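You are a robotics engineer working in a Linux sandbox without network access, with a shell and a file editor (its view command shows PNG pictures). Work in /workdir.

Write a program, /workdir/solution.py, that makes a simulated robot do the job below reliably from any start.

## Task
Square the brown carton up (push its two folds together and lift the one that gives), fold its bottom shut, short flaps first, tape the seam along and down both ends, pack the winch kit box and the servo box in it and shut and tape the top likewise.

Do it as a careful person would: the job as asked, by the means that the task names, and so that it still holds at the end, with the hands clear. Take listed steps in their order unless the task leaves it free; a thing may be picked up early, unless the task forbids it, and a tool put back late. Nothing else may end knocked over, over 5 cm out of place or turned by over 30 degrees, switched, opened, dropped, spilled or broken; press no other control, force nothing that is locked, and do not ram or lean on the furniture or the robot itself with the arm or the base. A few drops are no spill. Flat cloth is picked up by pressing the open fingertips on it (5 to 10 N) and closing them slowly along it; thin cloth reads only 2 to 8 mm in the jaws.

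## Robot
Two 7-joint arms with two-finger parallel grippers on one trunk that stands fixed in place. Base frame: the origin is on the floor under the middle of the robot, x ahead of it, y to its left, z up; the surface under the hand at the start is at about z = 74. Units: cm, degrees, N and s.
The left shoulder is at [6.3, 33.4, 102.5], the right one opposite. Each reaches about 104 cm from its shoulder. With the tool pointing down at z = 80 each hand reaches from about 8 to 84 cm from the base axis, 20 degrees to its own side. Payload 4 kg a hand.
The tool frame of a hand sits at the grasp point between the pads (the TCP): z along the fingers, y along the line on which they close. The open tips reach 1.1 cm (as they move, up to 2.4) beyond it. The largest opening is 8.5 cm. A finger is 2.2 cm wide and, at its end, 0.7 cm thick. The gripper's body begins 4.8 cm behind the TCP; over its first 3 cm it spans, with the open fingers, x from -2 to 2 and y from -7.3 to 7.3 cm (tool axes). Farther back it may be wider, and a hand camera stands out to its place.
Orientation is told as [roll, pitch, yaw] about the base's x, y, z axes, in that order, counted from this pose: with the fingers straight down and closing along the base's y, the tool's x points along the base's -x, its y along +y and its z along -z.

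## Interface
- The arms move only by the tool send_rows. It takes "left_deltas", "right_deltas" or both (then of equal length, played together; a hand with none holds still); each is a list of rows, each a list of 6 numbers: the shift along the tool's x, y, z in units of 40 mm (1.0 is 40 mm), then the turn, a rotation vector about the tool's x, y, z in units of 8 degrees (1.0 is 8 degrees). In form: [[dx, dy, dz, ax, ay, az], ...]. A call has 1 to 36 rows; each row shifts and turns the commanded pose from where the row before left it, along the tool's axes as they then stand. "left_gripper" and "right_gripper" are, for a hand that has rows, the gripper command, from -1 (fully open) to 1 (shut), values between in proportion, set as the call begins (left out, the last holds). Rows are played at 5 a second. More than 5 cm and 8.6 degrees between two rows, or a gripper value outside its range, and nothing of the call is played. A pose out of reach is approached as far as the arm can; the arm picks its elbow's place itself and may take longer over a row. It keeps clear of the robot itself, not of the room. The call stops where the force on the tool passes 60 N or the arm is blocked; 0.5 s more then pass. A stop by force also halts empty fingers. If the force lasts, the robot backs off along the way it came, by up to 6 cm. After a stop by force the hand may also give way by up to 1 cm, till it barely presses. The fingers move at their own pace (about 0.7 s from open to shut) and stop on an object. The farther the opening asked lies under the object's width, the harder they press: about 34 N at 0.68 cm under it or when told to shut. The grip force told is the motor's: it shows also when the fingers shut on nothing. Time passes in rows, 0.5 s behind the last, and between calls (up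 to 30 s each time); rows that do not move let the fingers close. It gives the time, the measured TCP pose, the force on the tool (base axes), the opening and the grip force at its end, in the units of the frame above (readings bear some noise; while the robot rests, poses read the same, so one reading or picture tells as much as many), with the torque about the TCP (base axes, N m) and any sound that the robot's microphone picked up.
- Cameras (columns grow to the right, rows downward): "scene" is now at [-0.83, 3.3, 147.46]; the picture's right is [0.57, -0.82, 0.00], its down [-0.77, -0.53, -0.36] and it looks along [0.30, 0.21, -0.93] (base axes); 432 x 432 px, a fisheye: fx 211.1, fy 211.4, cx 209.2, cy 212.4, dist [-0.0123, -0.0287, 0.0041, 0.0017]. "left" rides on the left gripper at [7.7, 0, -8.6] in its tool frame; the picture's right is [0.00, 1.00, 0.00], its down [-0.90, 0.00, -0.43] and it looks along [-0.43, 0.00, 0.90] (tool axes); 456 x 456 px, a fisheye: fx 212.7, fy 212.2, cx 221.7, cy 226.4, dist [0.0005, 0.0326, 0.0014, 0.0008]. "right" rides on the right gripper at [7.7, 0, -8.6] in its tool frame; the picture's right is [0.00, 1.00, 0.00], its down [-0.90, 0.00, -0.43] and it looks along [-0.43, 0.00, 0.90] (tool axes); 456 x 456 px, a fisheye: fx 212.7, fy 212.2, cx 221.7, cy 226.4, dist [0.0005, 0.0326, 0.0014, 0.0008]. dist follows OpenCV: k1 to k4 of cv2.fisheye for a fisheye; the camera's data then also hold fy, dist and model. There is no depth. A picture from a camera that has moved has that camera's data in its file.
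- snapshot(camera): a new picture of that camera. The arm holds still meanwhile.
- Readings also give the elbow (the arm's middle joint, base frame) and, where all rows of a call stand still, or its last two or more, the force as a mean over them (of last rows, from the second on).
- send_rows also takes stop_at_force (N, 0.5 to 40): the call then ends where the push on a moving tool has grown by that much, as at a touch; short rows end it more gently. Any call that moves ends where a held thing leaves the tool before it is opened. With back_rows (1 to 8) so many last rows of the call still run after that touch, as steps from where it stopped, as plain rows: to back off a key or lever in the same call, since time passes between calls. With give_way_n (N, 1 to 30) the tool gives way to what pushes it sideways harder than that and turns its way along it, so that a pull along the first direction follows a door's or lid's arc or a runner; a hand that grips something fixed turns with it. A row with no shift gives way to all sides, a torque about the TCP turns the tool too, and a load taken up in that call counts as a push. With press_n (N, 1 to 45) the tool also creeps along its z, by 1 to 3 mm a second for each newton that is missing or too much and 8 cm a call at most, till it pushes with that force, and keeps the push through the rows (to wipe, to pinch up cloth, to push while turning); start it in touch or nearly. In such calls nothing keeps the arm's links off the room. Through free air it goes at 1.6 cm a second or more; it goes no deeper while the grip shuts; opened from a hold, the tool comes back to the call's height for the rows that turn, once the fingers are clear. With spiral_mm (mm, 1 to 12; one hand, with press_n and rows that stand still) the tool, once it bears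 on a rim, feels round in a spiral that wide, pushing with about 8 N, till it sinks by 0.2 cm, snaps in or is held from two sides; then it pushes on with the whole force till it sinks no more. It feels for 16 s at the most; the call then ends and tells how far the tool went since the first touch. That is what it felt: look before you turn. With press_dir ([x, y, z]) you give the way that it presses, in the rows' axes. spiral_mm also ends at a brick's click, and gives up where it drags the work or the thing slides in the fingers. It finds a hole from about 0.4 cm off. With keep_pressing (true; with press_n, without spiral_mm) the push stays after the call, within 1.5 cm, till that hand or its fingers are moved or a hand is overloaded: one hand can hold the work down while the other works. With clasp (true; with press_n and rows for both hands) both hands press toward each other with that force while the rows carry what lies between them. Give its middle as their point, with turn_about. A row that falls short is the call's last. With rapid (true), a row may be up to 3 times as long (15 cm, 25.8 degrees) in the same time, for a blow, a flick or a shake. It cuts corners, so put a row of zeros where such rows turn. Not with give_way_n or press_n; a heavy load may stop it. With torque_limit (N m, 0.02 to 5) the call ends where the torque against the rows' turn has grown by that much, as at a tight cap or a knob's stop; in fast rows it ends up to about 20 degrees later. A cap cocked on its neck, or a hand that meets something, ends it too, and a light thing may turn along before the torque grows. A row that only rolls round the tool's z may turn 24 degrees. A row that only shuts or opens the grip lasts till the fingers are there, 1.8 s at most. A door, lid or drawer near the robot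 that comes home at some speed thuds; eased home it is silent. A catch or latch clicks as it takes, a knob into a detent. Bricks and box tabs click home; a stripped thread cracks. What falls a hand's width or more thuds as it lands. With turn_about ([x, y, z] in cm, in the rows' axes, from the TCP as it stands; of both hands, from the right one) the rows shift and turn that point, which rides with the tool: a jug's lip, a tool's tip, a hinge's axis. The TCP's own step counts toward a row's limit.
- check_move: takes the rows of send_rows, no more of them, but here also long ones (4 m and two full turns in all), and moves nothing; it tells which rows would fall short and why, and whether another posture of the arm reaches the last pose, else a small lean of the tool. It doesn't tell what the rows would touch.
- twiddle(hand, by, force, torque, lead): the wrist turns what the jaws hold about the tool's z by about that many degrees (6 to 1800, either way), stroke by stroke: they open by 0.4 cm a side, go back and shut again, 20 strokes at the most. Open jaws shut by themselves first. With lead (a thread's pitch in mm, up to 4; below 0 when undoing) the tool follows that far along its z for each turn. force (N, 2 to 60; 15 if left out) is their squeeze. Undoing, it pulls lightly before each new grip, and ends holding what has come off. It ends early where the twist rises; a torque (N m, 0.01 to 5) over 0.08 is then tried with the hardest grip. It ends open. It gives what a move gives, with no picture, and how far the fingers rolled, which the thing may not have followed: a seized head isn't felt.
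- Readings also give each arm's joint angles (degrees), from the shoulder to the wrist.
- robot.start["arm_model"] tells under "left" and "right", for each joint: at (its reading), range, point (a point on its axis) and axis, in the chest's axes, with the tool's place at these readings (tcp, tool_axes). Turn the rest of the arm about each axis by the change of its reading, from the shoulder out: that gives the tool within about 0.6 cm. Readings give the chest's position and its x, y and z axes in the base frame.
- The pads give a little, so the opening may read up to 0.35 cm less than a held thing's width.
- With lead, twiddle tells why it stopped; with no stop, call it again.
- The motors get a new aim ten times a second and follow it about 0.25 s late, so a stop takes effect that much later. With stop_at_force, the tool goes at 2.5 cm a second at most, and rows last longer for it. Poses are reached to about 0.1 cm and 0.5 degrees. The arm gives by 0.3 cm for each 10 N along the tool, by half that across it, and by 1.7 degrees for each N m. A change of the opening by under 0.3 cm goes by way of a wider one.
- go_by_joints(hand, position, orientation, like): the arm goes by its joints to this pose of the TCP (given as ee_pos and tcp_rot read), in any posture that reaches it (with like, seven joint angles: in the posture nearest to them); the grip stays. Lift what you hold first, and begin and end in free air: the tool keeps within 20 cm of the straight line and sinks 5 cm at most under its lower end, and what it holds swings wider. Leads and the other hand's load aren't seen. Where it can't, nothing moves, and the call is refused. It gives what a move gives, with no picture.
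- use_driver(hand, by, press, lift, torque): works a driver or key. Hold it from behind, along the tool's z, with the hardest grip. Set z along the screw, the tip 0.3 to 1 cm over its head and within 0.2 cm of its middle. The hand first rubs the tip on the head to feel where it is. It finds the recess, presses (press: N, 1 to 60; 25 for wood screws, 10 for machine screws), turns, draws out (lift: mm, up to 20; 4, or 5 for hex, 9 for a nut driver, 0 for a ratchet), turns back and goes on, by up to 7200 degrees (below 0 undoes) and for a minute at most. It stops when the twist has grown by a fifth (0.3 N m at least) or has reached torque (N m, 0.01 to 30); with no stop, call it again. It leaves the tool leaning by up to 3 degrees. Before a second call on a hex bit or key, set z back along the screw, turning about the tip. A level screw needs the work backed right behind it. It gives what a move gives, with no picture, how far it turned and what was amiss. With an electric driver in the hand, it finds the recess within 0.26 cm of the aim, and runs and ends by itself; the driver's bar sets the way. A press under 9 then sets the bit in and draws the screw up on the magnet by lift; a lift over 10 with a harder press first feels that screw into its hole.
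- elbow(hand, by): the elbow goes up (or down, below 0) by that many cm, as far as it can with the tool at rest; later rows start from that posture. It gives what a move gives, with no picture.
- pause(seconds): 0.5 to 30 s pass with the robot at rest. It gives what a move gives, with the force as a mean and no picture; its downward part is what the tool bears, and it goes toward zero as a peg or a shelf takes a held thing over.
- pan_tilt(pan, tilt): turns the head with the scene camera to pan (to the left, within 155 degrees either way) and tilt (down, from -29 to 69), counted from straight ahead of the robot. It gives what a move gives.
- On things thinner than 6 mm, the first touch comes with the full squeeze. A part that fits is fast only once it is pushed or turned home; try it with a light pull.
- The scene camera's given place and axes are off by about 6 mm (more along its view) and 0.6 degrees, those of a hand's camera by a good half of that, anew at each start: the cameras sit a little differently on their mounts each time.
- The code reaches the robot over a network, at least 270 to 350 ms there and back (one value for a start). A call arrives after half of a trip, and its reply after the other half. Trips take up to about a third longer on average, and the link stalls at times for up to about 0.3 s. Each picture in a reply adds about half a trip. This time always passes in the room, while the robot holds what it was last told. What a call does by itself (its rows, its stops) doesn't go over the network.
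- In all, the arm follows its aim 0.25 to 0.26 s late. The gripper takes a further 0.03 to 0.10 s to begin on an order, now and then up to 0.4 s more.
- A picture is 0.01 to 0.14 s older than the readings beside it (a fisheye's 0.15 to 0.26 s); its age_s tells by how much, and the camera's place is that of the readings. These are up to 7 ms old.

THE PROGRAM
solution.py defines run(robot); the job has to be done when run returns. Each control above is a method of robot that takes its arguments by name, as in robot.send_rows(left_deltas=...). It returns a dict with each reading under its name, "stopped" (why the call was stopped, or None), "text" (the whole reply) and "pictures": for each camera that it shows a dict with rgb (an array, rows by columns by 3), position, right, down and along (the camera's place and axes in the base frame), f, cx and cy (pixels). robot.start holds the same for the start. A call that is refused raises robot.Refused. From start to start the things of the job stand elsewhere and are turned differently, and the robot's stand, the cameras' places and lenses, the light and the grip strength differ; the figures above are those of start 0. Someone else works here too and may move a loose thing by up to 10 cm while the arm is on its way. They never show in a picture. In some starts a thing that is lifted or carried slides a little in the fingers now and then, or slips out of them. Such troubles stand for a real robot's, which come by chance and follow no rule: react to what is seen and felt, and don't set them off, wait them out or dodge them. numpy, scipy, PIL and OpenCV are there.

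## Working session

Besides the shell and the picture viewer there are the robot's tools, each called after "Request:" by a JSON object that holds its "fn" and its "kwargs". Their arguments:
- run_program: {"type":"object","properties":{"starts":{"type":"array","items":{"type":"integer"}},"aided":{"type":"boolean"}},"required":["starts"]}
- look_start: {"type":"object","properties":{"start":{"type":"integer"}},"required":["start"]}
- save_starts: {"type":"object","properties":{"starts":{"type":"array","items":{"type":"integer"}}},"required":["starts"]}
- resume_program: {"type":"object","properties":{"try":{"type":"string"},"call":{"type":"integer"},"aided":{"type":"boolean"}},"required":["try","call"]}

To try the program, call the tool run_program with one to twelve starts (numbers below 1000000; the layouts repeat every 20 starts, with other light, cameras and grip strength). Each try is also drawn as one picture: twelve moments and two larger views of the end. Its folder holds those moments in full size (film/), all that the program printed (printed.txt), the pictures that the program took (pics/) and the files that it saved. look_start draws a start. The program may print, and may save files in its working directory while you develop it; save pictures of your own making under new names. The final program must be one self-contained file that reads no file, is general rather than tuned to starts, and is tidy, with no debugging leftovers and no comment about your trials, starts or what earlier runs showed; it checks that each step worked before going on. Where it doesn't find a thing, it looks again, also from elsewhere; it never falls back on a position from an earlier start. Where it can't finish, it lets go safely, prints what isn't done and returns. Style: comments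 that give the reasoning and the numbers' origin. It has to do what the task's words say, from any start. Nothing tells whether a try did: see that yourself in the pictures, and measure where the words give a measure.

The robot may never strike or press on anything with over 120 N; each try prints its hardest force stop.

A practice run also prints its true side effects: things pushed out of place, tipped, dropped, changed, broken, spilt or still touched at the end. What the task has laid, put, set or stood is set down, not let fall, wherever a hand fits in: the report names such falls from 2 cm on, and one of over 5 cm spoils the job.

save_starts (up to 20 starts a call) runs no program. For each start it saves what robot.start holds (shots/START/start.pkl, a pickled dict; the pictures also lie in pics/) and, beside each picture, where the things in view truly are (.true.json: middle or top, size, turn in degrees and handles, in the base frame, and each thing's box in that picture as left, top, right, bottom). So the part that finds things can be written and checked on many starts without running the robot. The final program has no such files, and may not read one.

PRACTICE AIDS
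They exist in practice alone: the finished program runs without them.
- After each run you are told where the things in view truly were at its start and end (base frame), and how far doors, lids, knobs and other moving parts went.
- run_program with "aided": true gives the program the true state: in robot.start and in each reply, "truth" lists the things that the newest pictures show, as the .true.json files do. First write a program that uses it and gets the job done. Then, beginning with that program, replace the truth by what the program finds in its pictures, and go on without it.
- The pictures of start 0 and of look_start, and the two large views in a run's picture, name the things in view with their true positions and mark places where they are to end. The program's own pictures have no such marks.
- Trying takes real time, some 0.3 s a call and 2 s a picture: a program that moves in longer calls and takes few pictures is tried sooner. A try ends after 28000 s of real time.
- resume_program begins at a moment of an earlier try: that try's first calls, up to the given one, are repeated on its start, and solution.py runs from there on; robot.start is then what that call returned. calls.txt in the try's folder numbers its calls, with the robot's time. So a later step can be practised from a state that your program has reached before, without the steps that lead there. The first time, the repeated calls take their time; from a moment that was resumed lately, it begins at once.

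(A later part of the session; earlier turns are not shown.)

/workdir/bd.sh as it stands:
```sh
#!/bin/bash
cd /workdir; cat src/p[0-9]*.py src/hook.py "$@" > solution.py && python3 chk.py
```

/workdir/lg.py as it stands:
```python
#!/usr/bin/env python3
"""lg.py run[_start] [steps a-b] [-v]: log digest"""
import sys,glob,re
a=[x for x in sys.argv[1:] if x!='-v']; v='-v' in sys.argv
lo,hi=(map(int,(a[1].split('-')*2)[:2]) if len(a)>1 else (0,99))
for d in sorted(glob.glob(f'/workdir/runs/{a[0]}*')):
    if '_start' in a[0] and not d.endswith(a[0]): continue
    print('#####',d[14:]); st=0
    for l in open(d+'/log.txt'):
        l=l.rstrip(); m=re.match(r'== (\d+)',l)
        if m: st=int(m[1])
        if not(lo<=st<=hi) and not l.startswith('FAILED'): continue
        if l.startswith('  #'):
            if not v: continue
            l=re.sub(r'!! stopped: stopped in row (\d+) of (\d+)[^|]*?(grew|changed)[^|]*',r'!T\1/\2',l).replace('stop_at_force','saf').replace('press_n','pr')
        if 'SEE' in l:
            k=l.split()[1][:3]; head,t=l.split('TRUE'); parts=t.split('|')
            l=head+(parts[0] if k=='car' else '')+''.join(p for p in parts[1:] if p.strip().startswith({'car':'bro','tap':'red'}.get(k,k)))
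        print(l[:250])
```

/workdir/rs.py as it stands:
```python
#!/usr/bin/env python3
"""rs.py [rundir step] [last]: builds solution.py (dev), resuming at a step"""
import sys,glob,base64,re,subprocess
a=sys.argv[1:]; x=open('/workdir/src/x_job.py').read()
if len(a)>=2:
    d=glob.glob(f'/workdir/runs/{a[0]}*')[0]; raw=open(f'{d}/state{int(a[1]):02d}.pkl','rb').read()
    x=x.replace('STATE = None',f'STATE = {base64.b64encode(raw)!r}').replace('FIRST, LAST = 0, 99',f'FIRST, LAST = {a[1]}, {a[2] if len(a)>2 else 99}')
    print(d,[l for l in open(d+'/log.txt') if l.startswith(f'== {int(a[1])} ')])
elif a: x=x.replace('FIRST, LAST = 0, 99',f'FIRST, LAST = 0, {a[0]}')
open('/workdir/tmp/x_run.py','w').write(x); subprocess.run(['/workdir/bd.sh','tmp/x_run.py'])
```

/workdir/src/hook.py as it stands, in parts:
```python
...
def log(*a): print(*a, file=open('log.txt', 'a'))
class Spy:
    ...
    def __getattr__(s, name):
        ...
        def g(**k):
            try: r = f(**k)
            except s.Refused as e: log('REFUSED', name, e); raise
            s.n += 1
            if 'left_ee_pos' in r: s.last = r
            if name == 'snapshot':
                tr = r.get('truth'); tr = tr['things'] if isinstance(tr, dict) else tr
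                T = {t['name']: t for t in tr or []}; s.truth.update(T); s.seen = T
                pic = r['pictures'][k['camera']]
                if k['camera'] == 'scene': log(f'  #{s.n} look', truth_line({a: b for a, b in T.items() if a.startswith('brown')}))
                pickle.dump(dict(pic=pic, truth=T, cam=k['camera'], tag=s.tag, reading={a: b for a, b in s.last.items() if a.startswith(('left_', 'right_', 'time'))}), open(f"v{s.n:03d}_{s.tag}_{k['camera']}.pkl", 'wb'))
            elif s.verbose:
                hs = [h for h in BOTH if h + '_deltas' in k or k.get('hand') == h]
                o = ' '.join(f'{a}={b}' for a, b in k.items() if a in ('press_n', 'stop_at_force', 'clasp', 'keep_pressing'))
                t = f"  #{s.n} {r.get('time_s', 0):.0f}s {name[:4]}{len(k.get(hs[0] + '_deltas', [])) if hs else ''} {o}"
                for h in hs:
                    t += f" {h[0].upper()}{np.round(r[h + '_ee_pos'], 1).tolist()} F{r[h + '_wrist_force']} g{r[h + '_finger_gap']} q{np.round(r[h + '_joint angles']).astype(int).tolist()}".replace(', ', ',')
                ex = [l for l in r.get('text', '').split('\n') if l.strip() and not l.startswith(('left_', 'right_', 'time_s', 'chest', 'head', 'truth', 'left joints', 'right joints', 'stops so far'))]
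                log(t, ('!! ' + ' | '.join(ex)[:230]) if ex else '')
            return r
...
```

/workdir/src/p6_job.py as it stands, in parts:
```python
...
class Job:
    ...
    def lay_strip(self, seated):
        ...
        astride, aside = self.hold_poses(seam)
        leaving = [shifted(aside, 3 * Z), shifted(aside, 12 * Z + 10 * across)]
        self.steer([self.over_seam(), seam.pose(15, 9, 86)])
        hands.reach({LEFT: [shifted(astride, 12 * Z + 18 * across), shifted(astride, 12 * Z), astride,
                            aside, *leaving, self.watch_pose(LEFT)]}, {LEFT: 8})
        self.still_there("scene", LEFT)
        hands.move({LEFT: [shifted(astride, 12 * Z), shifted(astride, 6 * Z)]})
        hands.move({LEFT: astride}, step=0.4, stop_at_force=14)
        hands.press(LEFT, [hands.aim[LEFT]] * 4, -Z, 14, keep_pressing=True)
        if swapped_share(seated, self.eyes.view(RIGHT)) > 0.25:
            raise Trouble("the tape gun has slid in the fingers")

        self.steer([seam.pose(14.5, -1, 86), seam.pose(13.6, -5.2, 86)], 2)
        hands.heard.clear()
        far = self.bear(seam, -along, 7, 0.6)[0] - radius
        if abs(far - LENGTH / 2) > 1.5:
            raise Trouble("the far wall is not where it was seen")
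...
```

```bash
cd /workdir && python3 - <<'E'
s=open('src/hook.py').read()
s=s.replace("            elif s.verbose:\n","            elif name == 'check_move': s.verbose and log(f'  #{s.n} check', r['text'][:200])\n            elif s.verbose:\n")
open('src/hook.py','w').write(s)
E
./lg.py 063_start34 1 -v | sed -n 14,62p | cut -c1-230; ./lg.py 063 6 -v | grep -E "####|R\[" | grep -E "####|pr=|saf=2.5" | cut -c1-130;  grep -A1 -h "saf\|stop_at_force=2.5" /dev/null
```

```text
  #20 65s send14  R[44.6,-33.3,83.7] F[0.2,0.7,-0.3] g4.5 q[-58,54,-64,110,30,48,-15]
  #21 68s send7  R[44.5,-33.4,77.7] F[0.4,-0.1,-0.1] g4.5 q[-55,59,-58,112,36,40,-17]
  #22 70s send17 saf=4 R[44.4,-31.3,77.7] F[-0.7,-0.8,-0.7] g4.5 q[-52,58,-57,113,36,38,-19] !! stopped in row 10 (right hand): the force on the tool changed by as much as was asked; the commanded pose now lies on the row's line, 
  #23 75s send18 pr=9 R[44.4,-30.2,82.0] F[0.9,-7.2,0.3] g4.65 q[-53,53,-61,113,32,42,-20]
  #24 84s send36 saf=25 L[43.9,-1.8,76.7] F[-0.1,6.1,-2.2] g0.0 q[-9,61,-46,115,-24,2,-80] R[44.2,-20.7,89.9] F[-1.7,-2.7,10.9] g4.74 q[-45,44,-68,112,22,44,-28]
  #25 86s send8  L[43.7,0.6,77.6] F[-0.2,0.3,-0.3] g0.0 q[-12,58,-46,116,-24,4,-79] R[44.1,-19.8,89.5] F[-0.5,0.1,4.4] g4.88 q[-43,44,-68,112,22,43,-29] !! stopped in row 6 (right hand): the held thing left the tool; the commanded
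  #26 87s send6  L[43.6,1.9,77.9] F[-0.1,0.3,0.9] g0.0 q[-14,58,-45,117,-24,5,-79] R[44.2,-19.2,89.2] F[-0.8,1.4,3.9] g4.58 q[-42,44,-67,112,22,42,-29] !! stopped in row 5 (right hand): the held thing left the tool; the commanded 
  #27 89s send4  L[43.7,2.4,78.1] F[-0.5,-0.4,-0.8] g0.0 q[-14,57,-45,117,-24,6,-78] R[44.3,-18.8,89.1] F[-2.0,5.4,16.9] g4.91 q[-42,44,-67,112,22,42,-29]
  #28 91s send4  L[43.7,11.1,90.0] F[-0.1,-0.5,0.1] g0.0 q[-7,27,-27,112,-20,37,-93]
  #29 93s send17 saf=12 R[44.3,-18.6,88.9] F[0.2,0.4,3.6] g4.6 q[-42,45,-67,112,22,41,-28] !! stopped in row 2 (right hand): the held thing left the tool; the commanded pose is now the measured one
  #30 94s send17 saf=12 R[44.3,-18.6,89.0] F[0.5,1.1,4.3] g4.6 q[-41,44,-66,113,22,41,-29] !! stopped in row 3 (right hand): the force on the tool changed by as much as was asked; the commanded pose now lies on the row's line, as 
  #31 100s send23  R[44.3,-24.6,91.0] F[-0.8,-0.3,-0.3] g4.51 q[-51,43,-70,110,21,49,-22]
  #32 102s send5  L[43.8,13.2,100.1] F[0.2,0.4,0.2] g0.0 q[-11,17,-27,104,-20,56,-95] R[44.3,-26.5,100.0] F[0.3,0.0,1.1] g4.51 q[-58,38,-78,101,14,64,-19]
  #33 106s send13  L[43.7,9.9,108.0] F[0.0,-0.3,0.4] g0.0 q[-19,14,-30,99,-36,66,-85] R[44.1,-38.0,108.0] F[0.2,-0.4,0.1] g4.51 q[-67,32,-55,85,-13,86,-74]
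  #34 look backW=109 leftW=71 rightW=71
  SEE#36 carton [74] 43.96,-15.04,92.4 f0.71 f0.56 f0.77 f0.90 f0.93 f0.86 t1.7   backW=109 leftW=71 rightW=71 
PRINT Trouble: the carton sprang back to 74 degrees.
  #37 111s send3  L[43.8,12.5,111.0] F[0.1,0.6,-0.6] g0.0 q[-22,13,-28,96,-36,73,-85]
  #38 112s send3  R[44.2,-40.5,111.1] F[0.8,-0.2,-1.1] g4.51 q[-68,32,-56,78,-13,93,-75]
  #39 114s pan_
  #40 115s send3  L[37.0,9.9,108.0] F[1.0,0.4,-0.6] g0.0 q[-22,5,-30,110,-41,66,-80] R[36.9,-38.0,107.8] F[0.2,-0.2,-0.4] g4.51 q[-80,24,-59,96,-16,87,-66]
  #41 look backW=109 leftW=71 rightW=71
  SEE#43 carton [74] 44.33,-15.00,92.1 f0.74 f0.78 f0.77 f0.92 f0.93 f0.87 t1.6   backW=109 leftW=71 rightW=71  bro [44.0, -14.8, 74.2] y-89 t0 
  #44 123s go_b0  L[43.8,-0.8,98.6] F[0.2,-0.6,0.0] g0.0 q[34,26,-5,85,-4,64,-129]
  #45 126s send13  L[43.8,-0.6,98.7] F[0.7,-0.8,0.5] g0.0 q[34,26,-5,85,-5,63,-129] R[44.9,-31.0,104.6] F[-0.2,-0.3,-1.1] g4.51 q[-63,36,-80,92,12,75,-13]
  #46 look backW=109 leftW=71 rightW=71 | bro [44.0, -14.8, 74.2] y-89 t0
  SEE#48 carton [74] 44.04,-15.35,91.8 f0.77 f0.75 f0.63 f0.83 f0.96 f0.89 t2.0   backW=109 leftW=71 rightW=71 
  #49 134s send15  L[43.8,-0.7,76.6] F[0.0,0.1,-0.8] g0.0 q[35,44,-4,100,-7,30,-124] R[44.8,-31.1,90.4] F[-0.2,-1.2,-0.6] g4.51 q[-58,46,-68,107,21,54,-13]
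  #50 140s send18 saf=25 L[43.9,-4.1,76.6] F[0.0,4.0,0.3] g0.0 q[-5,61,-45,113,-11,1,-97] R[44.8,-23.8,89.8] F[0.4,-2.6,6.7] g4.59 q[-48,44,-67,110,20,47,-21]
  #51 142s send8  L[43.8,-0.2,78.1] F[-1.1,0.6,-0.2] g0.0 q[-11,58,-46,116,-10,4,-95] R[44.6,-21.8,88.7] F[-0.8,0.9,3.9] g4.54 q[-44,44,-65,111,21,44,-23]
  #52 144s send4  L[43.5,8.3,90.3] F[0.7,0.3,0.2] g0.0 q[-10,29,-38,111,-9,34,-108]
  #53 148s send17 saf=12 R[44.4,-19.7,86.2] F[-0.1,-0.8,2.4] g4.51 q[-39,45,-61,113,23,38,-27] !! stopped in row 14 (right hand): the force on the tool changed by as much as was asked; the commanded pose now lies on the row's line
  #54 153s send23  R[44.8,-27.1,91.0] F[0.5,-0.7,-0.4] g4.48 q[-53,44,-68,108,19,51,-17]
  #55 155s send5  L[43.4,10.4,100.2] F[-0.6,0.5,-0.6] g0.0 q[-17,19,-41,103,-13,52,-107] R[44.8,-29.0,100.0] F[-0.6,0.3,-0.1] g4.48 q[-60,38,-77,99,14,66,-15]
  #56 158s send13  L[36.9,9.8,108.0] F[-0.9,-0.2,-0.4] g0.0 q[-38,6,-47,110,-39,65,-82] R[37.1,-38.1,108.0] F[-0.2,0.2,1.3] g4.48 q[-80,24,-58,96,-16,87,-66]
  #57 look backW=96 leftW=84 rightW=84
  SEE#59 carton [90] 44.51,-18.49,91.7 f0.68 f0.75 f0.71 f0.88 f0.91 f0.92 t1.7   backW=96 leftW=84 rightW=84  bro [44.1, -18.2, 74.2] y-88 t0 
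FAILED tape the bottom
##### 063_start15
  #170 373s send14 saf=2.5 R[59.0,-12.5,106.2] F[1.5,0.3,-4.8] g2.19 q[-26,80,-42,74,-66,94,-40] !! stopped in row 7 (right hand):
  #171 377s send14 pr=7 R[58.2,-12.7,106.2] F[5.3,1.3,-3.5] g2.24 q[-27,79,-42,75,-66,94,-38] !! heard: rip
  #172 380s send13 pr=7 R[58.2,-12.6,110.7] F[5.4,0.3,-4.2] g2.27 q[-28,74,-44,78,-68,93,-42] !! heard: rip, rip
  #175 387s send14 saf=2.5 R[55.3,-12.9,112.2] F[1.0,0.2,-3.0] g2.2 q[-30,72,-45,83,-68,93,-37] !! stopped in row 8 (right hand): 
  #176 390s send14 pr=8 R[55.2,-12.9,112.2] F[0.2,-0.4,4.4] g2.2 q[-30,72,-45,83,-68,93,-37]
  #177 393s send10 pr=8 R[49.8,-13.5,112.2] F[-0.4,-0.7,3.8] g2.2 q[-34,69,-44,95,-67,92,-29] !! heard: rip, rip
  #183 406s send6 pr=8 R[49.8,-13.5,112.2] F[0.6,-0.5,4.6] g2.2 q[-34,69,-45,95,-67,92,-28]
  #184 412s send28 pr=8 R[33.3,-15.5,112.1] F[-0.9,0.3,2.8] g2.2 q[-45,64,-43,124,-59,88,-7] !! heard: rip, rip, rip, rip
##### 063_start26
  #160 374s send14 saf=2.5 R[59.7,-13.0,106.0] F[1.3,-0.1,-4.8] g2.19 q[-29,82,-49,73,-61,90,-42] !! stopped in row 8 (right hand)
  #161 378s send14 pr=7 R[58.8,-13.3,106.1] F[5.3,0.0,-3.8] g2.29 q[-30,82,-49,75,-61,89,-40]
  #162 382s send14 pr=7 R[58.6,-13.3,110.5] F[4.5,0.2,-4.3] g2.37 q[-31,77,-50,78,-64,88,-43] !! heard: rip, rip
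  #165 388s send14 saf=2.5 R[56.2,-13.6,112.7] F[0.1,0.8,-3.2] g2.24 q[-33,74,-51,82,-63,88,-40] !! heard: rip | stopped in row 6 
  #166 391s send14 pr=8 R[56.2,-13.5,112.6] F[0.0,0.8,2.8] g2.24 q[-33,74,-51,82,-63,88,-39]
  #167 394s send10 pr=8 R[50.6,-14.0,112.6] F[0.2,0.7,3.5] g2.24 q[-37,72,-52,94,-63,86,-32] !! heard: rip, rip
  #172 406s send6 pr=8 R[50.6,-14.0,112.6] F[0.1,-0.9,4.3] g2.24 q[-38,72,-52,94,-63,86,-32]
  #173 412s send28 pr=8 R[34.0,-15.6,112.6] F[-0.9,0.9,4.4] g2.24 q[-49,67,-50,124,-58,81,-11] !! heard: rip, rip, rip, rip
##### 063_start34
  #140 347s send14 saf=2.5 R[58.5,-12.8,106.2] F[1.9,-1.0,-4.2] g2.22 q[-28,80,-44,75,-65,93,-39] !! stopped in row 9 (right hand)
  #141 351s send14 pr=7 R[57.5,-12.8,106.2] F[4.1,-0.5,-2.8] g2.35 q[-28,79,-44,77,-64,93,-37] !! heard: rip
  #142 354s send13 pr=7 R[57.2,-12.8,110.7] F[4.7,-0.2,-4.3] g2.39 q[-30,74,-46,80,-67,91,-41] !! heard: rip, rip
  #145 361s send14 saf=2.5 R[55.0,-13.1,112.4] F[0.6,0.2,-2.8] g2.22 q[-31,72,-46,83,-66,92,-37] !! stopped in row 7 (right hand):
  #146 364s send14 pr=8 R[55.0,-13.0,112.3] F[0.2,-0.1,3.6] g2.22 q[-31,72,-46,83,-66,92,-37]
  #147 367s send10 pr=8 R[49.6,-13.7,112.4] F[0.7,-0.3,4.5] g2.22 q[-35,69,-46,95,-66,90,-29] !! heard: rip, rip
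  #152 379s send6 pr=8 R[49.6,-13.7,112.4] F[0.1,0.4,3.2] g2.22 q[-35,69,-46,96,-66,90,-30]
  #153 385s send28 pr=8 R[33.0,-15.6,112.3] F[0.2,-0.6,4.8] g2.22 q[-46,64,-45,124,-59,86,-8] !! heard: rip, rip, rip, rip
##### 063_start4
  #139 331s send14 saf=2.5 R[56.0,-12.8,106.1] F[2.0,0.2,-4.6] g2.19 q[-37,88,-63,82,-50,77,-43] !! stopped in row 9 (right hand):
  #140 335s send14 pr=7 R[55.3,-12.9,106.1] F[5.7,0.0,-4.1] g2.19 q[-38,88,-63,84,-49,77,-41]
  #141 339s send14 pr=7 R[55.6,-12.8,110.7] F[6.5,0.3,-3.5] g2.24 q[-38,84,-64,85,-53,75,-45] !! heard: rip, rip
  #144 345s send14 saf=2.5 R[52.4,-13.1,112.6] F[-0.1,-0.2,-3.7] g2.2 q[-40,81,-66,90,-53,75,-40] !! stopped in row 6 (right hand)
  #145 349s send14 pr=8 R[52.4,-13.1,112.6] F[0.6,-0.4,3.6] g2.2 q[-40,82,-66,90,-53,75,-40]
  #146 352s send10 pr=8 R[46.9,-13.5,112.6] F[0.9,0.2,4.6] g2.2 q[-45,80,-66,102,-54,71,-34] !! heard: rip, rip
  #152 365s send6 pr=8 R[46.8,-13.4,112.6] F[0.8,-0.9,4.0] g2.2 q[-45,80,-66,102,-54,72,-34]
  #153 372s send28 pr=8 R[30.5,-15.2,112.6] F[2.2,0.4,4.2] g2.2 q[-58,79,-63,130,-52,64,-16] !! heard: rip, rip, rip, rip
```

```bash
cd /workdir && ./rs.py
```

```text
checked
```

Request:
{"fn": "run_program", "kwargs": {"starts": [34,26,15,4], "aided": true}}

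```text
start 34: the program ran to its end; ended at 1337 s after 559 calls; force stops 0; side effects: none; picture: runs/064_start34/film.png
truly, at the start (base frame, cm): brown carton middle [43.9, -7.2, 74.2], turned -89.0 degrees; winch kit box middle [36.8, 18.1, 76.2], turned 114.0 degrees; brown carton inside top [39.4, -7.2, 81.8], turned -89.0 degrees; servo box middle [49.4, 14.4, 75.8], turned -34.0 degrees; brown carton back wall middle [44.1, -22.2, 75.1], turned to 178.0 degrees (shut 90.0, open 0.0); brown carton back bottom flap middle [35.2, -22.3, 75.1], turned to 0.0 degrees (shut 90.0, open 0.0); brown carton back top flap middle [53.0, -22.0, 75.1], turned to 0.0 degrees (shut 90.0, open 0.0); brown carton left wall middle [43.8, -3.7, 74.8], turned to 2.0 degrees (shut 90.0, open 0.0); brown carton front bottom flap middle [35.0, -7.3, 74.2], turned to 0.0 degrees (shut 90.0, open 0.0); brown carton left bottom flap middle [35.4, -3.8, 74.8], turned to 0.0 degrees (shut 90.0, open 0.0); brown carton front top flap middle [52.8, -7.0, 74.2], turned to 0.0 degrees (shut 90.0, open 0.0); brown carton left top flap middle [52.3, -3.5, 74.8], turned to 0.0 degrees (shut 90.0, open 0.0); carton leaflet middle [70.9, -12.9, 87.3], turned -84.0 degrees; teal club t-shirt middle [75.1, 28.1, 77.8]; red tape gun middle [46.9, -45.5, 76.9], turned 10.0 degrees
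truly, at the end (base frame, cm): brown carton middle [42.7, -21.7, 79.2], turned -176.0 degrees; brown carton front top flap middle [42.5, -17.8, 84.3], turned to 90.3 degrees (shut 90.0, open 0.0); brown carton back top flap middle [41.4, -10.2, 84.3], turned to 90.4 degrees (shut 90.0, open 0.0); red tape gun middle [47.2, -45.0, 76.9], turned 11.0 degrees; brown carton back wall middle [41.2, -6.4, 79.2], turned to 91.9 degrees (shut 90.0, open 0.0); brown carton left top flap middle [49.3, -13.6, 83.7], turned to 93.5 degrees (shut 90.0, open 0.0); brown carton right top flap middle [34.6, -14.4, 83.8], turned to 92.2 degrees (shut 90.0, open 0.0); brown carton left wall middle [53.1, -13.2, 79.2], turned to 88.1 degrees (shut 90.0, open 0.0); brown carton right wall middle [30.8, -14.8, 79.2], turned to 88.1 degrees (shut 90.0, open 0.0); carton leaflet middle [70.9, -12.9, 87.3], turned -84.0 degrees
truly, parts that move: brown carton back wall turns from 90 (shut) to 0 (open) degrees: 178 at the start, 45 to 178 on the way, 91.9 at the end; brown carton back bottom flap turns from 90 (shut) to 0 (open) degrees: 0 at the start, -1.5 to 90.5 on the way, 90.2 at the end; brown carton back top flap turns from 90 (shut) to 0 (open) degrees: 0 at the start, -3.8 to 90.4 on the way, 90.4 at the end; brown carton left wall turns from 90 (shut) to 0 (open) degrees: 2 at the start, 2 to 135 on the way, 88.1 at the end; brown carton front bottom flap turns from 90 (shut) to 0 (open) degrees: 0 at the start, -1.5 to 90.5 on the way, 90 at the end; brown carton left bottom flap turns from 90 (shut) to 0 (open) degrees: 0 at the start, 0 to 172 on the way, 91.1 at the end; brown carton front top flap turns from 90 (shut) to 0 (open) degrees: 0 at the start, -4.1 to 90.5 on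 the way, 90.3 at the end; brown carton left top flap turns from 90 (shut) to 0 (open) degrees: 0 at the start, 0 to 170.9 on the way, 93.5 at the end

start 26: the program ran to its end; ended at 1272 s after 549 calls; force stops 0; side effects: carton left is still touched; picture: runs/064_start26/film.png
truly, at the start (base frame, cm): winch kit box middle [40.1, 3.4, 76.2], turned -172.0 degrees; brown carton inside top [47.7, -12.6, 81.8], turned -110.0 degrees; servo box middle [41.7, 13.4, 75.8], turned 92.0 degrees; brown carton back wall middle [46.8, -28.2, 75.1], turned to 178.0 degrees (shut 90.0, open 0.0); brown carton back top flap middle [55.1, -31.3, 75.1], turned to 0.0 degrees (shut 90.0, open 0.0); brown carton back bottom flap middle [38.4, -25.2, 75.1], turned to 0.0 degrees (shut 90.0, open 0.0); brown carton left wall middle [53.1, -10.8, 74.8], turned to 2.0 degrees (shut 90.0, open 0.0); brown carton front top flap middle [60.2, -17.2, 74.2], turned to 0.0 degrees (shut 90.0, open 0.0); brown carton front bottom flap middle [43.5, -11.1, 74.2], turned to 0.0 degrees (shut 90.0, open 0.0); brown carton left top flap middle [61.1, -13.7, 74.8], turned to 0.0 degrees (shut 90.0, open 0.0); brown carton left bottom flap middle [45.1, -8.0, 74.8], turned to 0.0 degrees (shut 90.0, open 0.0); red tape gun middle [47.4, -53.1, 76.9], turned 0.0 degrees; carton leaflet middle [83.2, -34.8, 87.3], turned -97.0 degrees
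truly, at the end (base frame, cm): brown carton middle [46.9, -21.6, 79.2], turned -174.0 degrees; brown carton left wall middle [57.1, -12.8, 79.2], turned to 88.8 degrees (shut 90.0, open 0.0); red tape gun middle [64.2, -21.2, 76.9], turned -106.0 degrees; brown carton left top flap middle [53.3, -13.3, 83.8], turned to 92.0 degrees (shut 90.0, open 0.0); brown carton front top flap middle [46.5, -17.8, 84.3], turned to 90.3 degrees (shut 90.0, open 0.0); brown carton back top flap middle [45.5, -10.1, 84.3], turned to 90.4 degrees (shut 90.0, open 0.0); brown carton back wall middle [45.1, -6.3, 79.2], turned to 91.2 degrees (shut 90.0, open 0.0); carton leaflet middle [85.9, -34.8, 87.3], turned -98.0 degrees; brown carton right wall middle [34.9, -15.1, 79.2], turned to 88.8 degrees (shut 90.0, open 0.0); teal club t-shirt middle [80.1, 18.2, 77.8]
truly, parts that move: brown carton back wall turns from 90 (shut) to 0 (open) degrees: 178 at the start, 45 to 178 on the way, 91.2 at the end; brown carton back top flap turns from 90 (shut) to 0 (open) degrees: 0 at the start, -4.3 to 90.5 on the way, 90.4 at the end; brown carton back bottom flap turns from 90 (shut) to 0 (open) degrees: 0 at the start, 0 to 90.4 on the way, 90 at the end; brown carton left wall turns from 90 (shut) to 0 (open) degrees: 2 at the start, 2 to 135 on the way, 88.8 at the end; brown carton front top flap turns from 90 (shut) to 0 (open) degrees: 0 at the start, -3.8 to 90.4 on the way, 90.3 at the end; brown carton front bottom flap turns from 90 (shut) to 0 (open) degrees: 0 at the start, 0 to 90.3 on the way, 90 at the end; brown carton left top flap turns from 90 (shut) to 0 (open) degrees: 0 at the start, 0 to 168.5 on the way, 92 at the end; brown carton left bottom flap turns from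 90 (shut) to 0 (open) degrees: 0 at the start, 0 to 172 on the way, 91.9 at the end

start 15: the program ran to its end; ended at 1420 s after 604 calls; force stops 0; side effects: none; picture: runs/064_start15/film.png
truly, at the start (base frame, cm): winch kit box middle [32.4, -7.8, 76.2], turned 12.0 degrees; brown carton inside top [43.2, -25.2, 81.8], turned -81.0 degrees; servo box middle [48.7, -4.5, 75.8], turned 142.0 degrees; brown carton back wall middle [50.0, -39.3, 75.1], turned to 178.0 degrees (shut 90.0, open 0.0); brown carton back top flap middle [58.8, -37.9, 75.1], turned to 0.0 degrees (shut 90.0, open 0.0); brown carton back bottom flap middle [41.2, -40.7, 75.1], turned to 0.0 degrees (shut 90.0, open 0.0); red tape gun middle [45.6, -65.6, 76.9], turned 5.0 degrees; carton leaflet middle [73.7, -33.7, 87.3], turned -87.0 degrees; brown carton left bottom flap middle [38.7, -22.4, 74.8], turned to 0.0 degrees (shut 90.0, open 0.0); brown carton left wall middle [47.1, -21.0, 74.8], turned to 2.0 degrees (shut 90.0, open 0.0); brown carton front bottom flap middle [38.9, -25.9, 74.2], turned to 0.0 degrees (shut 90.0, open 0.0); brown carton left top flap middle [55.5, -19.7, 74.8], turned to 0.0 degrees (shut 90.0, open 0.0); brown carton front top flap middle [56.4, -23.1, 74.2], turned to 0.0 degrees (shut 90.0, open 0.0); teal club t-shirt middle [75.4, -75.6, 77.5]
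truly, at the end (base frame, cm): brown carton middle [44.1, -21.7, 79.2], turned -173.0 degrees; brown carton front top flap middle [43.6, -17.9, 84.3], turned to 90.2 degrees (shut 90.0, open 0.0); brown carton back top flap middle [42.1, -10.3, 84.3], turned to 90.4 degrees (shut 90.0, open 0.0); brown carton back wall middle [41.6, -6.5, 79.2], turned to 92.0 degrees (shut 90.0, open 0.0); brown carton left top flap middle [50.2, -13.3, 83.8], turned to 92.1 degrees (shut 90.0, open 0.0); brown carton right top flap middle [35.5, -14.9, 83.7], turned to 92.9 degrees (shut 90.0, open 0.0); brown carton left wall middle [53.9, -12.7, 79.2], turned to 88.0 degrees (shut 90.0, open 0.0); carton leaflet middle [73.7, -33.7, 87.3], turned -87.0 degrees; brown carton right wall middle [31.7, -15.5, 79.2], turned to 88.0 degrees (shut 90.0, open 0.0); red tape gun middle [45.3, -65.4, 76.9], turned 4.0 degrees; teal club t-shirt middle [75.1, 13.2, 77.8]
truly, parts that move: brown carton back wall turns from 90 (shut) to 0 (open) degrees: 178 at the start, 45 to 178 on the way, 92 at the end; brown carton back top flap turns from 90 (shut) to 0 (open) degrees: 0 at the start, -5.1 to 90.4 on the way, 90.4 at the end; brown carton back bottom flap turns from 90 (shut) to 0 (open) degrees: 0 at the start, -0.7 to 90.5 on the way, 90.1 at the end; brown carton left bottom flap turns from 90 (shut) to 0 (open) degrees: 0 at the start, 0 to 169.1 on the way, 89.7 at the end; brown carton left wall turns from 90 (shut) to 0 (open) degrees: 2 at the start, 2 to 135 on the way, 88 at the end; brown carton front bottom flap turns from 90 (shut) to 0 (open) degrees: 0 at the start, -0.4 to 90.4 on the way, 90 at the end; brown carton left top flap turns from 90 (shut) to 0 (open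) degrees: 0 at the start, 0 to 169.6 on the way, 92.1 at the end; brown carton front top flap turns from 90 (shut) to 0 (open) degrees: 0 at the start, -5.5 to 90.4 on the way, 90.2 at the end

start 4: the program ran to its end; ended at 606 s after 270 calls; force stops 0; side effects: none; picture: runs/064_start4/film.png
truly, at the start (base frame, cm): brown carton middle [39.5, -11.0, 74.2], turned -90.0 degrees; winch kit box middle [34.7, 18.0, 76.2], turned -5.0 degrees; brown carton inside top [35.0, -11.0, 81.8], turned -90.0 degrees; servo box middle [46.9, 9.5, 75.8], turned -21.0 degrees; brown carton back top flap middle [48.4, -26.0, 75.1], turned to 0.0 degrees (shut 90.0, open 0.0); teal club t-shirt middle [70.1, 23.2, 77.8]; brown carton back wall middle [39.5, -26.0, 75.1], turned to 178.0 degrees (shut 90.0, open 0.0); carton leaflet middle [67.5, -18.5, 87.3], turned -90.0 degrees; brown carton left top flap middle [48.0, -7.5, 74.8], turned to 0.0 degrees (shut 90.0, open 0.0); brown carton back bottom flap middle [30.6, -26.0, 75.1], turned to 0.0 degrees (shut 90.0, open 0.0); brown carton front top flap middle [48.4, -11.0, 74.2], turned to 0.0 degrees (shut 90.0, open 0.0); brown carton left wall middle [39.5, -7.5, 74.8], turned to 2.0 degrees (shut 90.0, open 0.0); red tape gun middle [40.5, -51.5, 76.9], turned 0.0 degrees; brown carton front bottom flap middle [30.6, -11.0, 74.2], turned to 0.0 degrees (shut 90.0, open 0.0); brown carton left bottom flap middle [31.0, -7.5, 74.8], turned to 0.0 degrees (shut 90.0, open 0.0)
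truly, at the end (base frame, cm): brown carton middle [41.6, -21.5, 79.2], turned -180.0 degrees; winch kit box middle [33.0, 24.6, 76.2], turned -2.0 degrees; brown carton inside top [41.6, -13.9, 74.8], turned -180.0 degrees; servo box middle [50.0, 17.0, 75.8], turned -22.0 degrees; brown carton front top flap middle [41.6, -21.8, 88.1], turned to -4.6 degrees (shut 90.0, open 0.0); brown carton back top flap middle [41.1, -5.9, 88.1], turned to -4.0 degrees (shut 90.0, open 0.0); brown carton back wall middle [41.1, -6.2, 79.2], turned to 91.8 degrees (shut 90.0, open 0.0); brown carton right top flap middle [30.2, -13.9, 87.7], turned to -0.0 degrees (shut 90.0, open 0.0); brown carton left top flap middle [52.5, -13.8, 87.7], turned to 0.0 degrees (shut 90.0, open 0.0); red tape gun middle [41.3, -51.5, 76.9], turned 0.0 degrees; brown carton back bottom flap middle [41.1, -10.0, 74.2], turned to 90.3 degrees (shut 90.0, open 0.0); brown carton right wall middle [30.2, -13.9, 79.2], turned to 88.2 degrees (shut 90.0, open 0.0); teal club t-shirt middle [70.1, 23.2, 77.8]; brown carton left wall middle [52.5, -13.8, 79.2], turned to 88.2 degrees (shut 90.0, open 0.0); brown carton front bottom flap middle [41.6, -17.7, 74.2], turned to 90.3 degrees (shut 90.0, open 0.0); brown carton left bottom flap middle [48.7, -13.9, 74.6], turned to 90.2 degrees (shut 90.0, open 0.0)
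truly, parts that move: brown carton back top flap turns from 90 (shut) to 0 (open) degrees: 0 at the start, -4 to 1.3 on the way, -4 at the end; brown carton back wall turns from 90 (shut) to 0 (open) degrees: 178 at the start, 45 to 178 on the way, 91.8 at the end; brown carton left top flap turns from 90 (shut) to 0 (open) degrees: 0 at the start, 0 to 0 on the way, 0 at the end; brown carton back bottom flap turns from 90 (shut) to 0 (open) degrees: 0 at the start, -1.5 to 90.5 on the way, 90.3 at the end; brown carton front top flap turns from 90 (shut) to 0 (open) degrees: 0 at the start, -4.6 to 1.8 on the way, -4.6 at the end; brown carton left wall turns from 90 (shut) to 0 (open) degrees: 2 at the start, 2 to 135 on the way, 88.2 at the end; brown carton front bottom flap turns from 90 (shut) to 0 (open) degrees: 0 at the start, -1.5 to 90.4 on the way, 90.3 at the end; brown carton left bottom flap turns from 90 (shut) to 0 (open) degrees: 0 at the start, 0 to 167.6 on the way, 90.2 at the end
```

```bash
cd /workdir && ./lg.py 064 | grep -v "SEE" | cut -c1-220 | awk '/^== [0-9]/{printf "%s:%s ", $2, $NF; next} {print}'
```

```text
##### 064_start15
0:t=0 1:t=18 2:t=178 3:t=222 4:t=255 5:t=280 6:t=300   SWAP 0.03
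7:t=459 8:t=508 9:t=525 10:t=578 11:t=624 12:t=651 13:t=685 14:t=715 15:t=735   SWAP 0.02
PRINT Trouble: the strip of tape is not whole.
  SWAP 0.03
PRINT Trouble: the strip of tape is not whole.
  SWAP 0.03
PRINT Trouble: the strip of tape is not whole.
  SWAP 0.03
PRINT Trouble: the strip of tape is not whole.
FAILED tape the top
backB=90 backT=90 backW=92 frontB=90 frontT=90 leftB=90 leftT=92 leftW=88 rightB=91 rightT=93 rightW=88 | bro [44.1, -21.7, 79.2] y-173 t90 | red [45.3, -65.4, 76.9] y4 t0 | win [42.5, -14.3, 76.5] y95 t0 | ser [42.7, -1
##### 064_start26
0:t=0 1:t=28 2:t=186 3:t=234 4:t=267 5:t=293 6:t=313   SWAP 0.05
7:t=466 8:t=515 9:t=532 10:t=579 PRINT Trouble: the servo box is not in the fingers.
11:t=663 12:t=692 13:t=718 14:t=746 15:t=766   SWAP 0.03
PRINT Trouble: the strip of tape is not whole.
  SWAP 0.05
PRINT Trouble: the strip of tape is not whole.
  SWAP 0.05
PRINT Trouble: the load slipped out of the hand.
PRINT Trouble: a finger met the tape gun.
FAILED tape the top
backB=90 backT=90 backW=91 frontB=90 frontT=90 leftB=92 leftT=92 leftW=89 rightB=90 rightT=94 rightW=89 | bro [46.9, -21.6, 79.2] y-174 t90 | red [64.2, -21.2, 76.9] y-106 t0 | win [45.4, -14.3, 76.5] y-84 t0 | ser [45.5
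##### 064_start34
0:t=0 1:t=28 2:t=106 3:t=153 4:t=186 5:t=213 6:t=233   SWAP 0.10
7:t=388 8:t=428 9:t=445 10:t=500 11:t=547 12:t=574 PRINT Trouble: the carton has been moved.
13:t=618 14:t=652 15:t=672   SWAP 0.14
PRINT Trouble: the strip of tape is not whole.
  SWAP 0.12
PRINT Trouble: the strip of tape is not whole.
  SWAP 0.13
PRINT Trouble: the strip of tape is not whole.
  SWAP 0.02
PRINT Trouble: the strip of tape is not whole.
FAILED tape the top
backB=90 backT=90 backW=92 frontB=90 frontT=90 leftB=91 leftT=94 leftW=88 rightB=90 rightT=92 rightW=88 | bro [42.7, -21.7, 79.2] y-176 t90 | red [47.2, -45.0, 76.9] y11 t0 | win [42.1, -13.2, 76.6] y96 t0 | ser [42.2, -
##### 064_start4
0:t=0 1:t=29 2:t=158 3:t=207 4:t=232 5:t=260 6:t=280   SWAP 0.04
7:t=436 8:t=476 9:t=494 PRINT Trouble: the load slipped out of the hand.
PRINT Trouble: a finger met the winch kit box.
PRINT Trouble: the load slipped out of the hand.
PRINT Trouble: the load slipped out of the hand.
FAILED pack the winch kit box
backB=90 backT=-4 backW=92 frontB=90 frontT=-5 leftB=90 leftW=88 rightB=91 rightW=88 | bro [41.6, -21.5, 79.2] y-180 t90 | red [41.3, -51.5, 76.9] y0 t0 | win [33.0, 24.6, 76.2] y-2 t0 | ser [50.0, 17.0, 75.8] y-22 t0
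```

```bash
cd /workdir && f(){ sed -e 's/ q\[[^]]*\]//g' -e 's/stopped in row \([0-9]*\) ([a-z]* hand): the force on the tool changed[^|]*/T\1/' -e 's/keep_pressing=True//' | cut -c1-150; }; ./lg.py 064_start15 6 -v | sed -n '/SWAP/,$p' | head -32 | f; ./lg.py 064_start15 15 -v | sed -n '/SWAP/,$p' | head -34 | f
```

```text
  SWAP 0.03
  #156 351s send8  R[60.6,-12.4,105.8] F[-0.6,0.7,-4.1] g2.2
  #157 354s send14 saf=2.5 R[58.8,-12.4,106.1] F[0.5,0.8,-4.6] g2.2 !! T9
  #158 358s send14 pr=7 R[58.0,-12.6,106.1] F[4.4,-0.3,-4.0] g2.25 !! heard: rip
  #159 361s send14 pr=7 R[58.0,-12.5,110.8] F[5.1,-0.1,-1.2] g2.3 !! heard: rip, rip
  #160 363s send6  R[57.7,-12.5,113.5] F[-0.4,0.5,-4.6] g2.2 !! heard: rip
  #161 365s send6  R[55.2,-12.8,113.6] F[0.0,0.0,-4.7] g2.2
  #162 368s send14 saf=2.5 R[55.3,-12.7,112.2] F[-0.4,0.2,-1.9] g2.2 !! T8
  #163 371s send14 pr=8 R[55.2,-12.7,112.1] F[0.7,-0.7,3.5] g2.2
  #164 374s send10 pr=8 R[49.7,-13.2,112.1] F[0.2,-0.6,3.7] g2.2 !! heard: rip, rip
  #165 376s send1  L[39.0,-14.4,93.0] F[1.0,-0.6,10.2] g8.81
  #166 377s send4  L[38.9,-14.2,93.5] F[-0.1,0.0,0.5] g8.51 !! stopped in row 3 (left hand): the held thing left the tool; the commanded pose is now t
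  #167 379s send4  L[38.9,-14.5,98.2] F[0.4,-0.1,-0.3] g8.51
  #168 382s send15  L[44.3,-7.4,94.8] F[-0.3,0.1,0.5] g7.06
  #169 385s send7 pr=14  L[44.3,-7.5,93.7] F[-1.6,0.6,12.7] g7.19
  #170 387s send6 pr=8 R[49.7,-13.1,112.1] F[0.4,-0.8,3.4] g2.2
  #171 393s send28 pr=8 R[33.1,-14.9,112.1] F[0.6,0.4,3.0] g2.2 !! heard: rip, rip, rip, rip
  #172 394s send2  R[33.0,-14.9,112.6] F[-0.2,-0.7,-5.1] g2.2
  #173 check every row is in reach
  #174 399s send17  R[15.4,-16.6,101.1] F[-0.5,0.0,-4.9] g2.2
  #175 401s send14 saf=2.5 R[16.4,-16.4,101.1] F[-0.4,-0.1,-4.3] g2.2 !! heard: rip | T6
  #176 405s send14 pr=7 R[16.8,-16.4,101.1] F[-5.6,-1.1,-2.5] g2.2
  #177 408s send11 pr=7 R[16.9,-16.5,97.1] F[-8.1,-0.8,-2.3] g2.2 !! heard: rip, rip
  #178 410s send7 pr=5 R[21.3,-16.0,101.7] F[-2.9,0.1,-4.8] g2.2
  #179 411s send2 pr=5 R[22.5,-15.9,102.7] F[-0.2,-0.4,-4.1] g2.2
  #180 412s send2 pr=5 R[24.1,-15.8,103.6] F[-4.2,-1.1,-2.5] g2.25 !! heard: snap
  #181 415s send8  R[21.7,-15.9,111.2] F[-0.4,-0.1,-3.7] g2.19
  #182 418s send11  R[33.2,-14.8,120.4] F[-0.5,-0.8,-3.4] g2.19
  #184 420s send12  L[44.2,-7.3,93.8] F[0.5,-0.8,-0.9] g7.04 !! stopped in row 3 (left hand): the held thing left the tool; the commanded pose is now 
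  #185 423s send12  L[43.2,2.7,106.0] F[-0.5,0.3,-0.7] g7.04
  #186 428s send24  L[44.6,10.0,107.9] F[0.0,0.1,1.1] g7.04
  #187 433s send20  R[48.3,-38.7,116.7] F[0.4,-0.9,-4.2] g2.19
  SWAP 0.02
  #346 793s send9  R[57.2,-11.9,99.0] F[0.9,-0.6,-2.8] g2.21
  #347 795s send14 saf=2.5 R[56.0,-12.2,99.0] F[0.4,-0.2,-4.9] g2.21 !! T7
  #348 799s send14 pr=7 R[55.2,-12.3,99.1] F[5.3,0.8,-4.3] g2.24 !! heard: rip
  #349 802s send13 pr=7 R[55.4,-12.5,103.6] F[4.2,0.3,-2.5] g2.32 !! heard: rip, rip
  #350 804s send6  R[55.3,-12.5,106.2] F[-0.7,0.0,-3.8] g2.21 !! heard: rip
  #351 807s send6  R[52.3,-12.7,106.5] F[-0.9,-0.5,-4.5] g2.21
  #352 809s send14 saf=2.5 R[52.5,-12.8,105.0] F[0.3,0.9,-3.8] g2.21 !! T8
  #353 813s send14 pr=8 R[52.5,-12.8,104.9] F[0.1,-0.2,4.4] g2.21
  #354 816s send10 pr=8 R[46.9,-13.5,104.9] F[1.2,0.4,4.2] g2.21 !! heard: rip, rip
  #355 816s send1  L[35.6,-15.3,85.6] F[1.0,-0.4,9.9] g8.76
  #356 818s send4  L[35.4,-15.2,86.4] F[-0.8,-0.4,2.6] g8.51 !! stopped in row 3 (left hand): the held thing left the tool; the commanded pose is now 
  #357 820s send4  L[35.6,-15.2,90.7] F[-0.1,-0.7,-0.1] g8.51
  #358 823s send15  L[40.7,-8.1,87.4] F[0.4,0.4,0.2] g7.06
  #359 826s send7 pr=14  L[40.8,-8.1,86.3] F[-0.5,2.6,13.6] g7.23
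  #360 828s send6 pr=8 R[46.8,-13.5,104.8] F[0.4,-1.8,5.1] g2.21
  #361 834s send28 pr=8 R[30.6,-16.0,104.8] F[-0.8,0.1,3.9] g2.21 !! heard: rip, rip, rip, rip
  #362 835s send2  R[30.6,-15.9,105.4] F[0.4,-0.3,-4.7] g2.21
  #363 check every row is in reach
  #364 840s send17  R[12.9,-18.6,93.6] F[0.1,1.0,-5.6] g2.21
  #365 842s send14 saf=2.5 R[13.7,-18.5,93.7] F[-0.4,-0.1,-4.8] g2.21 !! T5
  #366 845s send14 pr=7 R[13.9,-18.4,93.8] F[-6.6,-2.3,-2.5] g2.21 !! heard: rip
  #367 848s send11 pr=7 R[13.9,-18.4,89.7] F[-7.1,-1.9,-2.0] g2.21 !! heard: rip, rip, snap, rip
  #368 851s send7 pr=5 R[18.4,-17.7,94.5] F[-1.4,-0.1,-4.4] g2.21
  #369 852s send3 pr=5 R[19.7,-17.6,95.5] F[0.0,-0.1,-3.8] g2.21
  #370 853s send2 pr=5 R[21.2,-17.3,96.3] F[-2.7,0.6,-5.2] g2.21 !! heard: snap
  #371 857s send9  R[18.7,-17.3,104.1] F[-0.5,0.0,-4.9] g2.21
  #372 860s send12  R[30.4,-16.0,113.4] F[0.9,-0.8,-3.6] g2.21
  #374 862s send12  L[40.5,-8.0,86.6] F[-0.3,-1.1,0.8] g7.0 !! stopped in row 3 (left hand): the held thing left the tool; the commanded pose is now t
  #375 865s send12  L[39.2,1.8,98.6] F[-0.1,-0.9,-0.2] g7.0
  #376 870s send24  L[44.7,10.0,107.9] F[-0.5,-0.9,0.1] g7.0
  #377 876s send20  R[48.1,-38.6,109.6] F[0.0,-0.1,-3.9] g2.21
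  #378 879s send9  R[47.1,-38.6,89.4] F[0.1,-0.6,-3.7] g2.21
  #379 881s send8 saf=4 R[47.0,-38.6,85.6] F[0.1,-0.3,-4.2] g2.21Traceback (most recent call last):
  File "/workdir/./lg.py", line 19, in <module>
    print(l[:250])
    ~~~~~^^^^^^^^^
BrokenPipeError: [Errno 32] Broken pipe
```

```bash
cd /workdir && f(){ sed -e 's/stopped in row \([0-9]*\) ([a-z]* hand): the force on the tool changed[^|]*/T\1/' -e 's/keep_pressing=True//' | cut -c1-190; }; ./lg.py 064_start4 9 -v | grep -v "look\| R\[" | f
```

```text
##### 064_start4
== 9 pack the winch kit box call 207 t=494
  #208 502s go_b0  L[34.3,30.3,92.1] F[0.7,0.0,0.5] g0.02 q[-38,12,-50,124,13,49,-15]
  #209 504s send1  L[34.4,30.4,92.1] F[0.3,-0.3,0.3] g7.89 q[-39,12,-50,124,13,49,-14]
  SEE#211 winch kit box [0] 34.82,18.02,355.5 f0.47 t0.2   win [34.7, 18.0, 76.2] y-5 t0 
  #212 508s send6  L[33.4,18.1,82.2] F[0.2,0.1,0.5] g7.89 q[0,29,-37,129,33,32,-58]
  #213 510s send9 saf=5 L[33.4,18.0,78.2] F[0.6,1.2,-0.5] g7.89 q[7,34,-28,130,40,25,-64]
  #214 512s send1  L[33.4,18.0,78.2] F[-0.3,0.0,1.0] g5.48 q[7,34,-28,130,40,25,-64]
  #215 515s send13  L[34.7,17.2,87.7] F[-0.1,0.7,-0.2] g0.0 q[-6,24,-45,122,24,43,-50] !! stopped in row 7 (left hand): the held thing left the tool; the commanded pose is now the measured o
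PRINT Trouble: the load slipped out of the hand.
  #216 517s send7  L[34.6,17.4,104.9] F[0.1,0.0,0.9] g0.0 q[-19,6,-52,102,5,74,-29]
  #218 520s pan_
  SEE#222 carton [standing] 41.52,-13.80,1.1 f0.87 t0.2   backB=90 backT=-4 backW=92 frontB=90 frontT=-5 leftB=90 leftW=88 rightW=88  bro [41.6, -21.5, 79.2] y-180 t90 
  SEE#225 carton [standing] 41.56,-13.75,0.9 f0.87 t0.2   backB=90 backT=-4 backW=92 frontB=90 frontT=-5 leftB=90 leftW=88 rightW=88  bro [41.6, -21.5, 79.2] y-180 t90 
  #226 533s send14  L[34.2,30.1,92.0] F[0.5,-0.7,0.9] g7.89 q[-33,11,-44,124,10,48,-13]
  SEE#228 winch kit box [0] 34.56,18.03,356.4 f0.48 t0.1   win [34.4, 18.1, 76.2] y-4 t0 
  #229 537s send6  L[33.2,18.2,82.2] F[0.6,-0.2,0.2] g7.89 q[3,28,-34,129,30,31,-56]
  #230 539s send9 saf=5 L[33.1,18.2,79.7] F[0.1,-1.5,2.1] g7.97 q[7,31,-29,130,34,26,-60] !! T8
PRINT Trouble: a finger met the winch kit box.
  #231 542s send10  L[33.1,18.2,104.9] F[-0.5,0.9,0.1] g7.92 q[-15,2,-45,104,2,74,-27]
  #233 545s pan_
  SEE#237 carton [standing] 41.18,-13.68,1.0 f0.87 t0.2   backB=90 backT=-4 backW=92 frontB=90 frontT=-5 leftW=88 rightW=88  bro [41.6, -21.5, 79.2] y-180 t90 
  SEE#240 carton [standing] 41.17,-13.62,1.5 f0.87 t0.2   backB=90 backT=-4 backW=92 frontB=90 frontT=-5 leftW=88 rightW=88  bro [41.6, -21.5, 79.2] y-180 t90 
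  #241 558s send14  L[33.8,30.1,92.1] F[-0.9,0.0,-0.3] g7.92 q[-33,10,-43,125,9,48,-12]
  SEE#243 winch kit box [0] 33.63,25.30,357.7 f0.48 t0.3   win [33.8, 24.7, 76.2] y-3 t0 
  #244 563s send3  L[40.2,25.0,92.0] F[0.1,0.0,-0.2] g7.92 q[-19,20,-40,114,16,52,-28]
  SEE#246 winch kit box [0] 33.88,24.77,357.5 f0.58 t0.2   win [33.8, 24.7, 76.2] y-3 t0 
  #247 567s send5  L[32.4,24.8,82.2] F[0.3,-0.5,0.3] g7.92 q[-8,25,-32,134,30,28,-46]
  #248 570s send9 saf=5 L[32.4,24.8,78.1] F[0.1,0.3,0.6] g7.92 q[0,31,-22,137,38,18,-53]
  #249 572s send1  L[32.4,24.8,78.2] F[-0.1,0.6,0.6] g5.51 q[0,31,-22,137,38,18,-53]
  #250 574s send15  L[34.1,22.6,88.0] F[0.3,1.0,0.5] g0.0 q[-12,18,-40,126,18,41,-38] !! stopped in row 8 (left hand): the held thing left the tool; the commanded pose is now the measured on
PRINT Trouble: the load slipped out of the hand.
  #251 576s send7  L[33.7,22.7,105.0] F[0.0,0.0,-0.1] g0.0 q[-23,0,-43,106,0,74,-18]
  #253 580s pan_
  SEE#257 carton [standing] 41.49,-13.64,0.8 f0.87 t0.2   backB=90 backT=-4 backW=92 frontB=90 frontT=-5 leftB=90 leftW=88 rightW=88  bro [41.6, -21.5, 79.2] y-180 t90 
  SEE#260 carton [standing] 41.48,-13.58,0.8 f0.87 t0.2   backB=90 backT=-4 backW=92 frontB=90 frontT=-5 leftB=90 leftW=88 rightW=88  bro [41.6, -21.5, 79.2] y-180 t90 
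  #261 594s send14  L[40.4,24.4,92.0] F[0.1,-0.7,0.0] g7.94 q[-18,21,-41,113,17,52,-29]
  SEE#263 winch kit box [0] 33.22,24.88,358.1 f0.63 t0.2   win [33.1, 24.9, 76.2] y-2 t0 
  #264 597s send5  L[31.8,25.0,82.2] F[-0.4,0.1,-0.2] g7.94 q[-8,24,-32,135,28,27,-44]
  #265 600s send9 saf=5 L[31.7,25.0,78.2] F[0.2,0.5,0.0] g7.94 q[2,30,-20,138,36,17,-52]
  #266 602s send1  L[31.7,25.0,78.2] F[-1.5,0.3,3.7] g5.52 q[2,30,-20,138,36,17,-52]
  #267 604s send15  L[35.4,20.1,91.1] F[0.3,0.7,-0.5] g0.01 q[-10,17,-42,120,16,48,-39] !! stopped in row 10 (left hand): the held thing left the tool; the commanded pose is now the measured
PRINT Trouble: the load slipped out of the hand.
FAILED pack the winch kit box
backB=90 backT=-4 backW=92 frontB=90 frontT=-5 leftB=90 leftW=88 rightB=91 rightW=88 | bro [41.6, -21.5, 79.2] y-180 t90 | red [41.3, -51.5, 76.9] y0 t0 | win [33.0, 24.6, 76.2] y-2 t0 | ser
```

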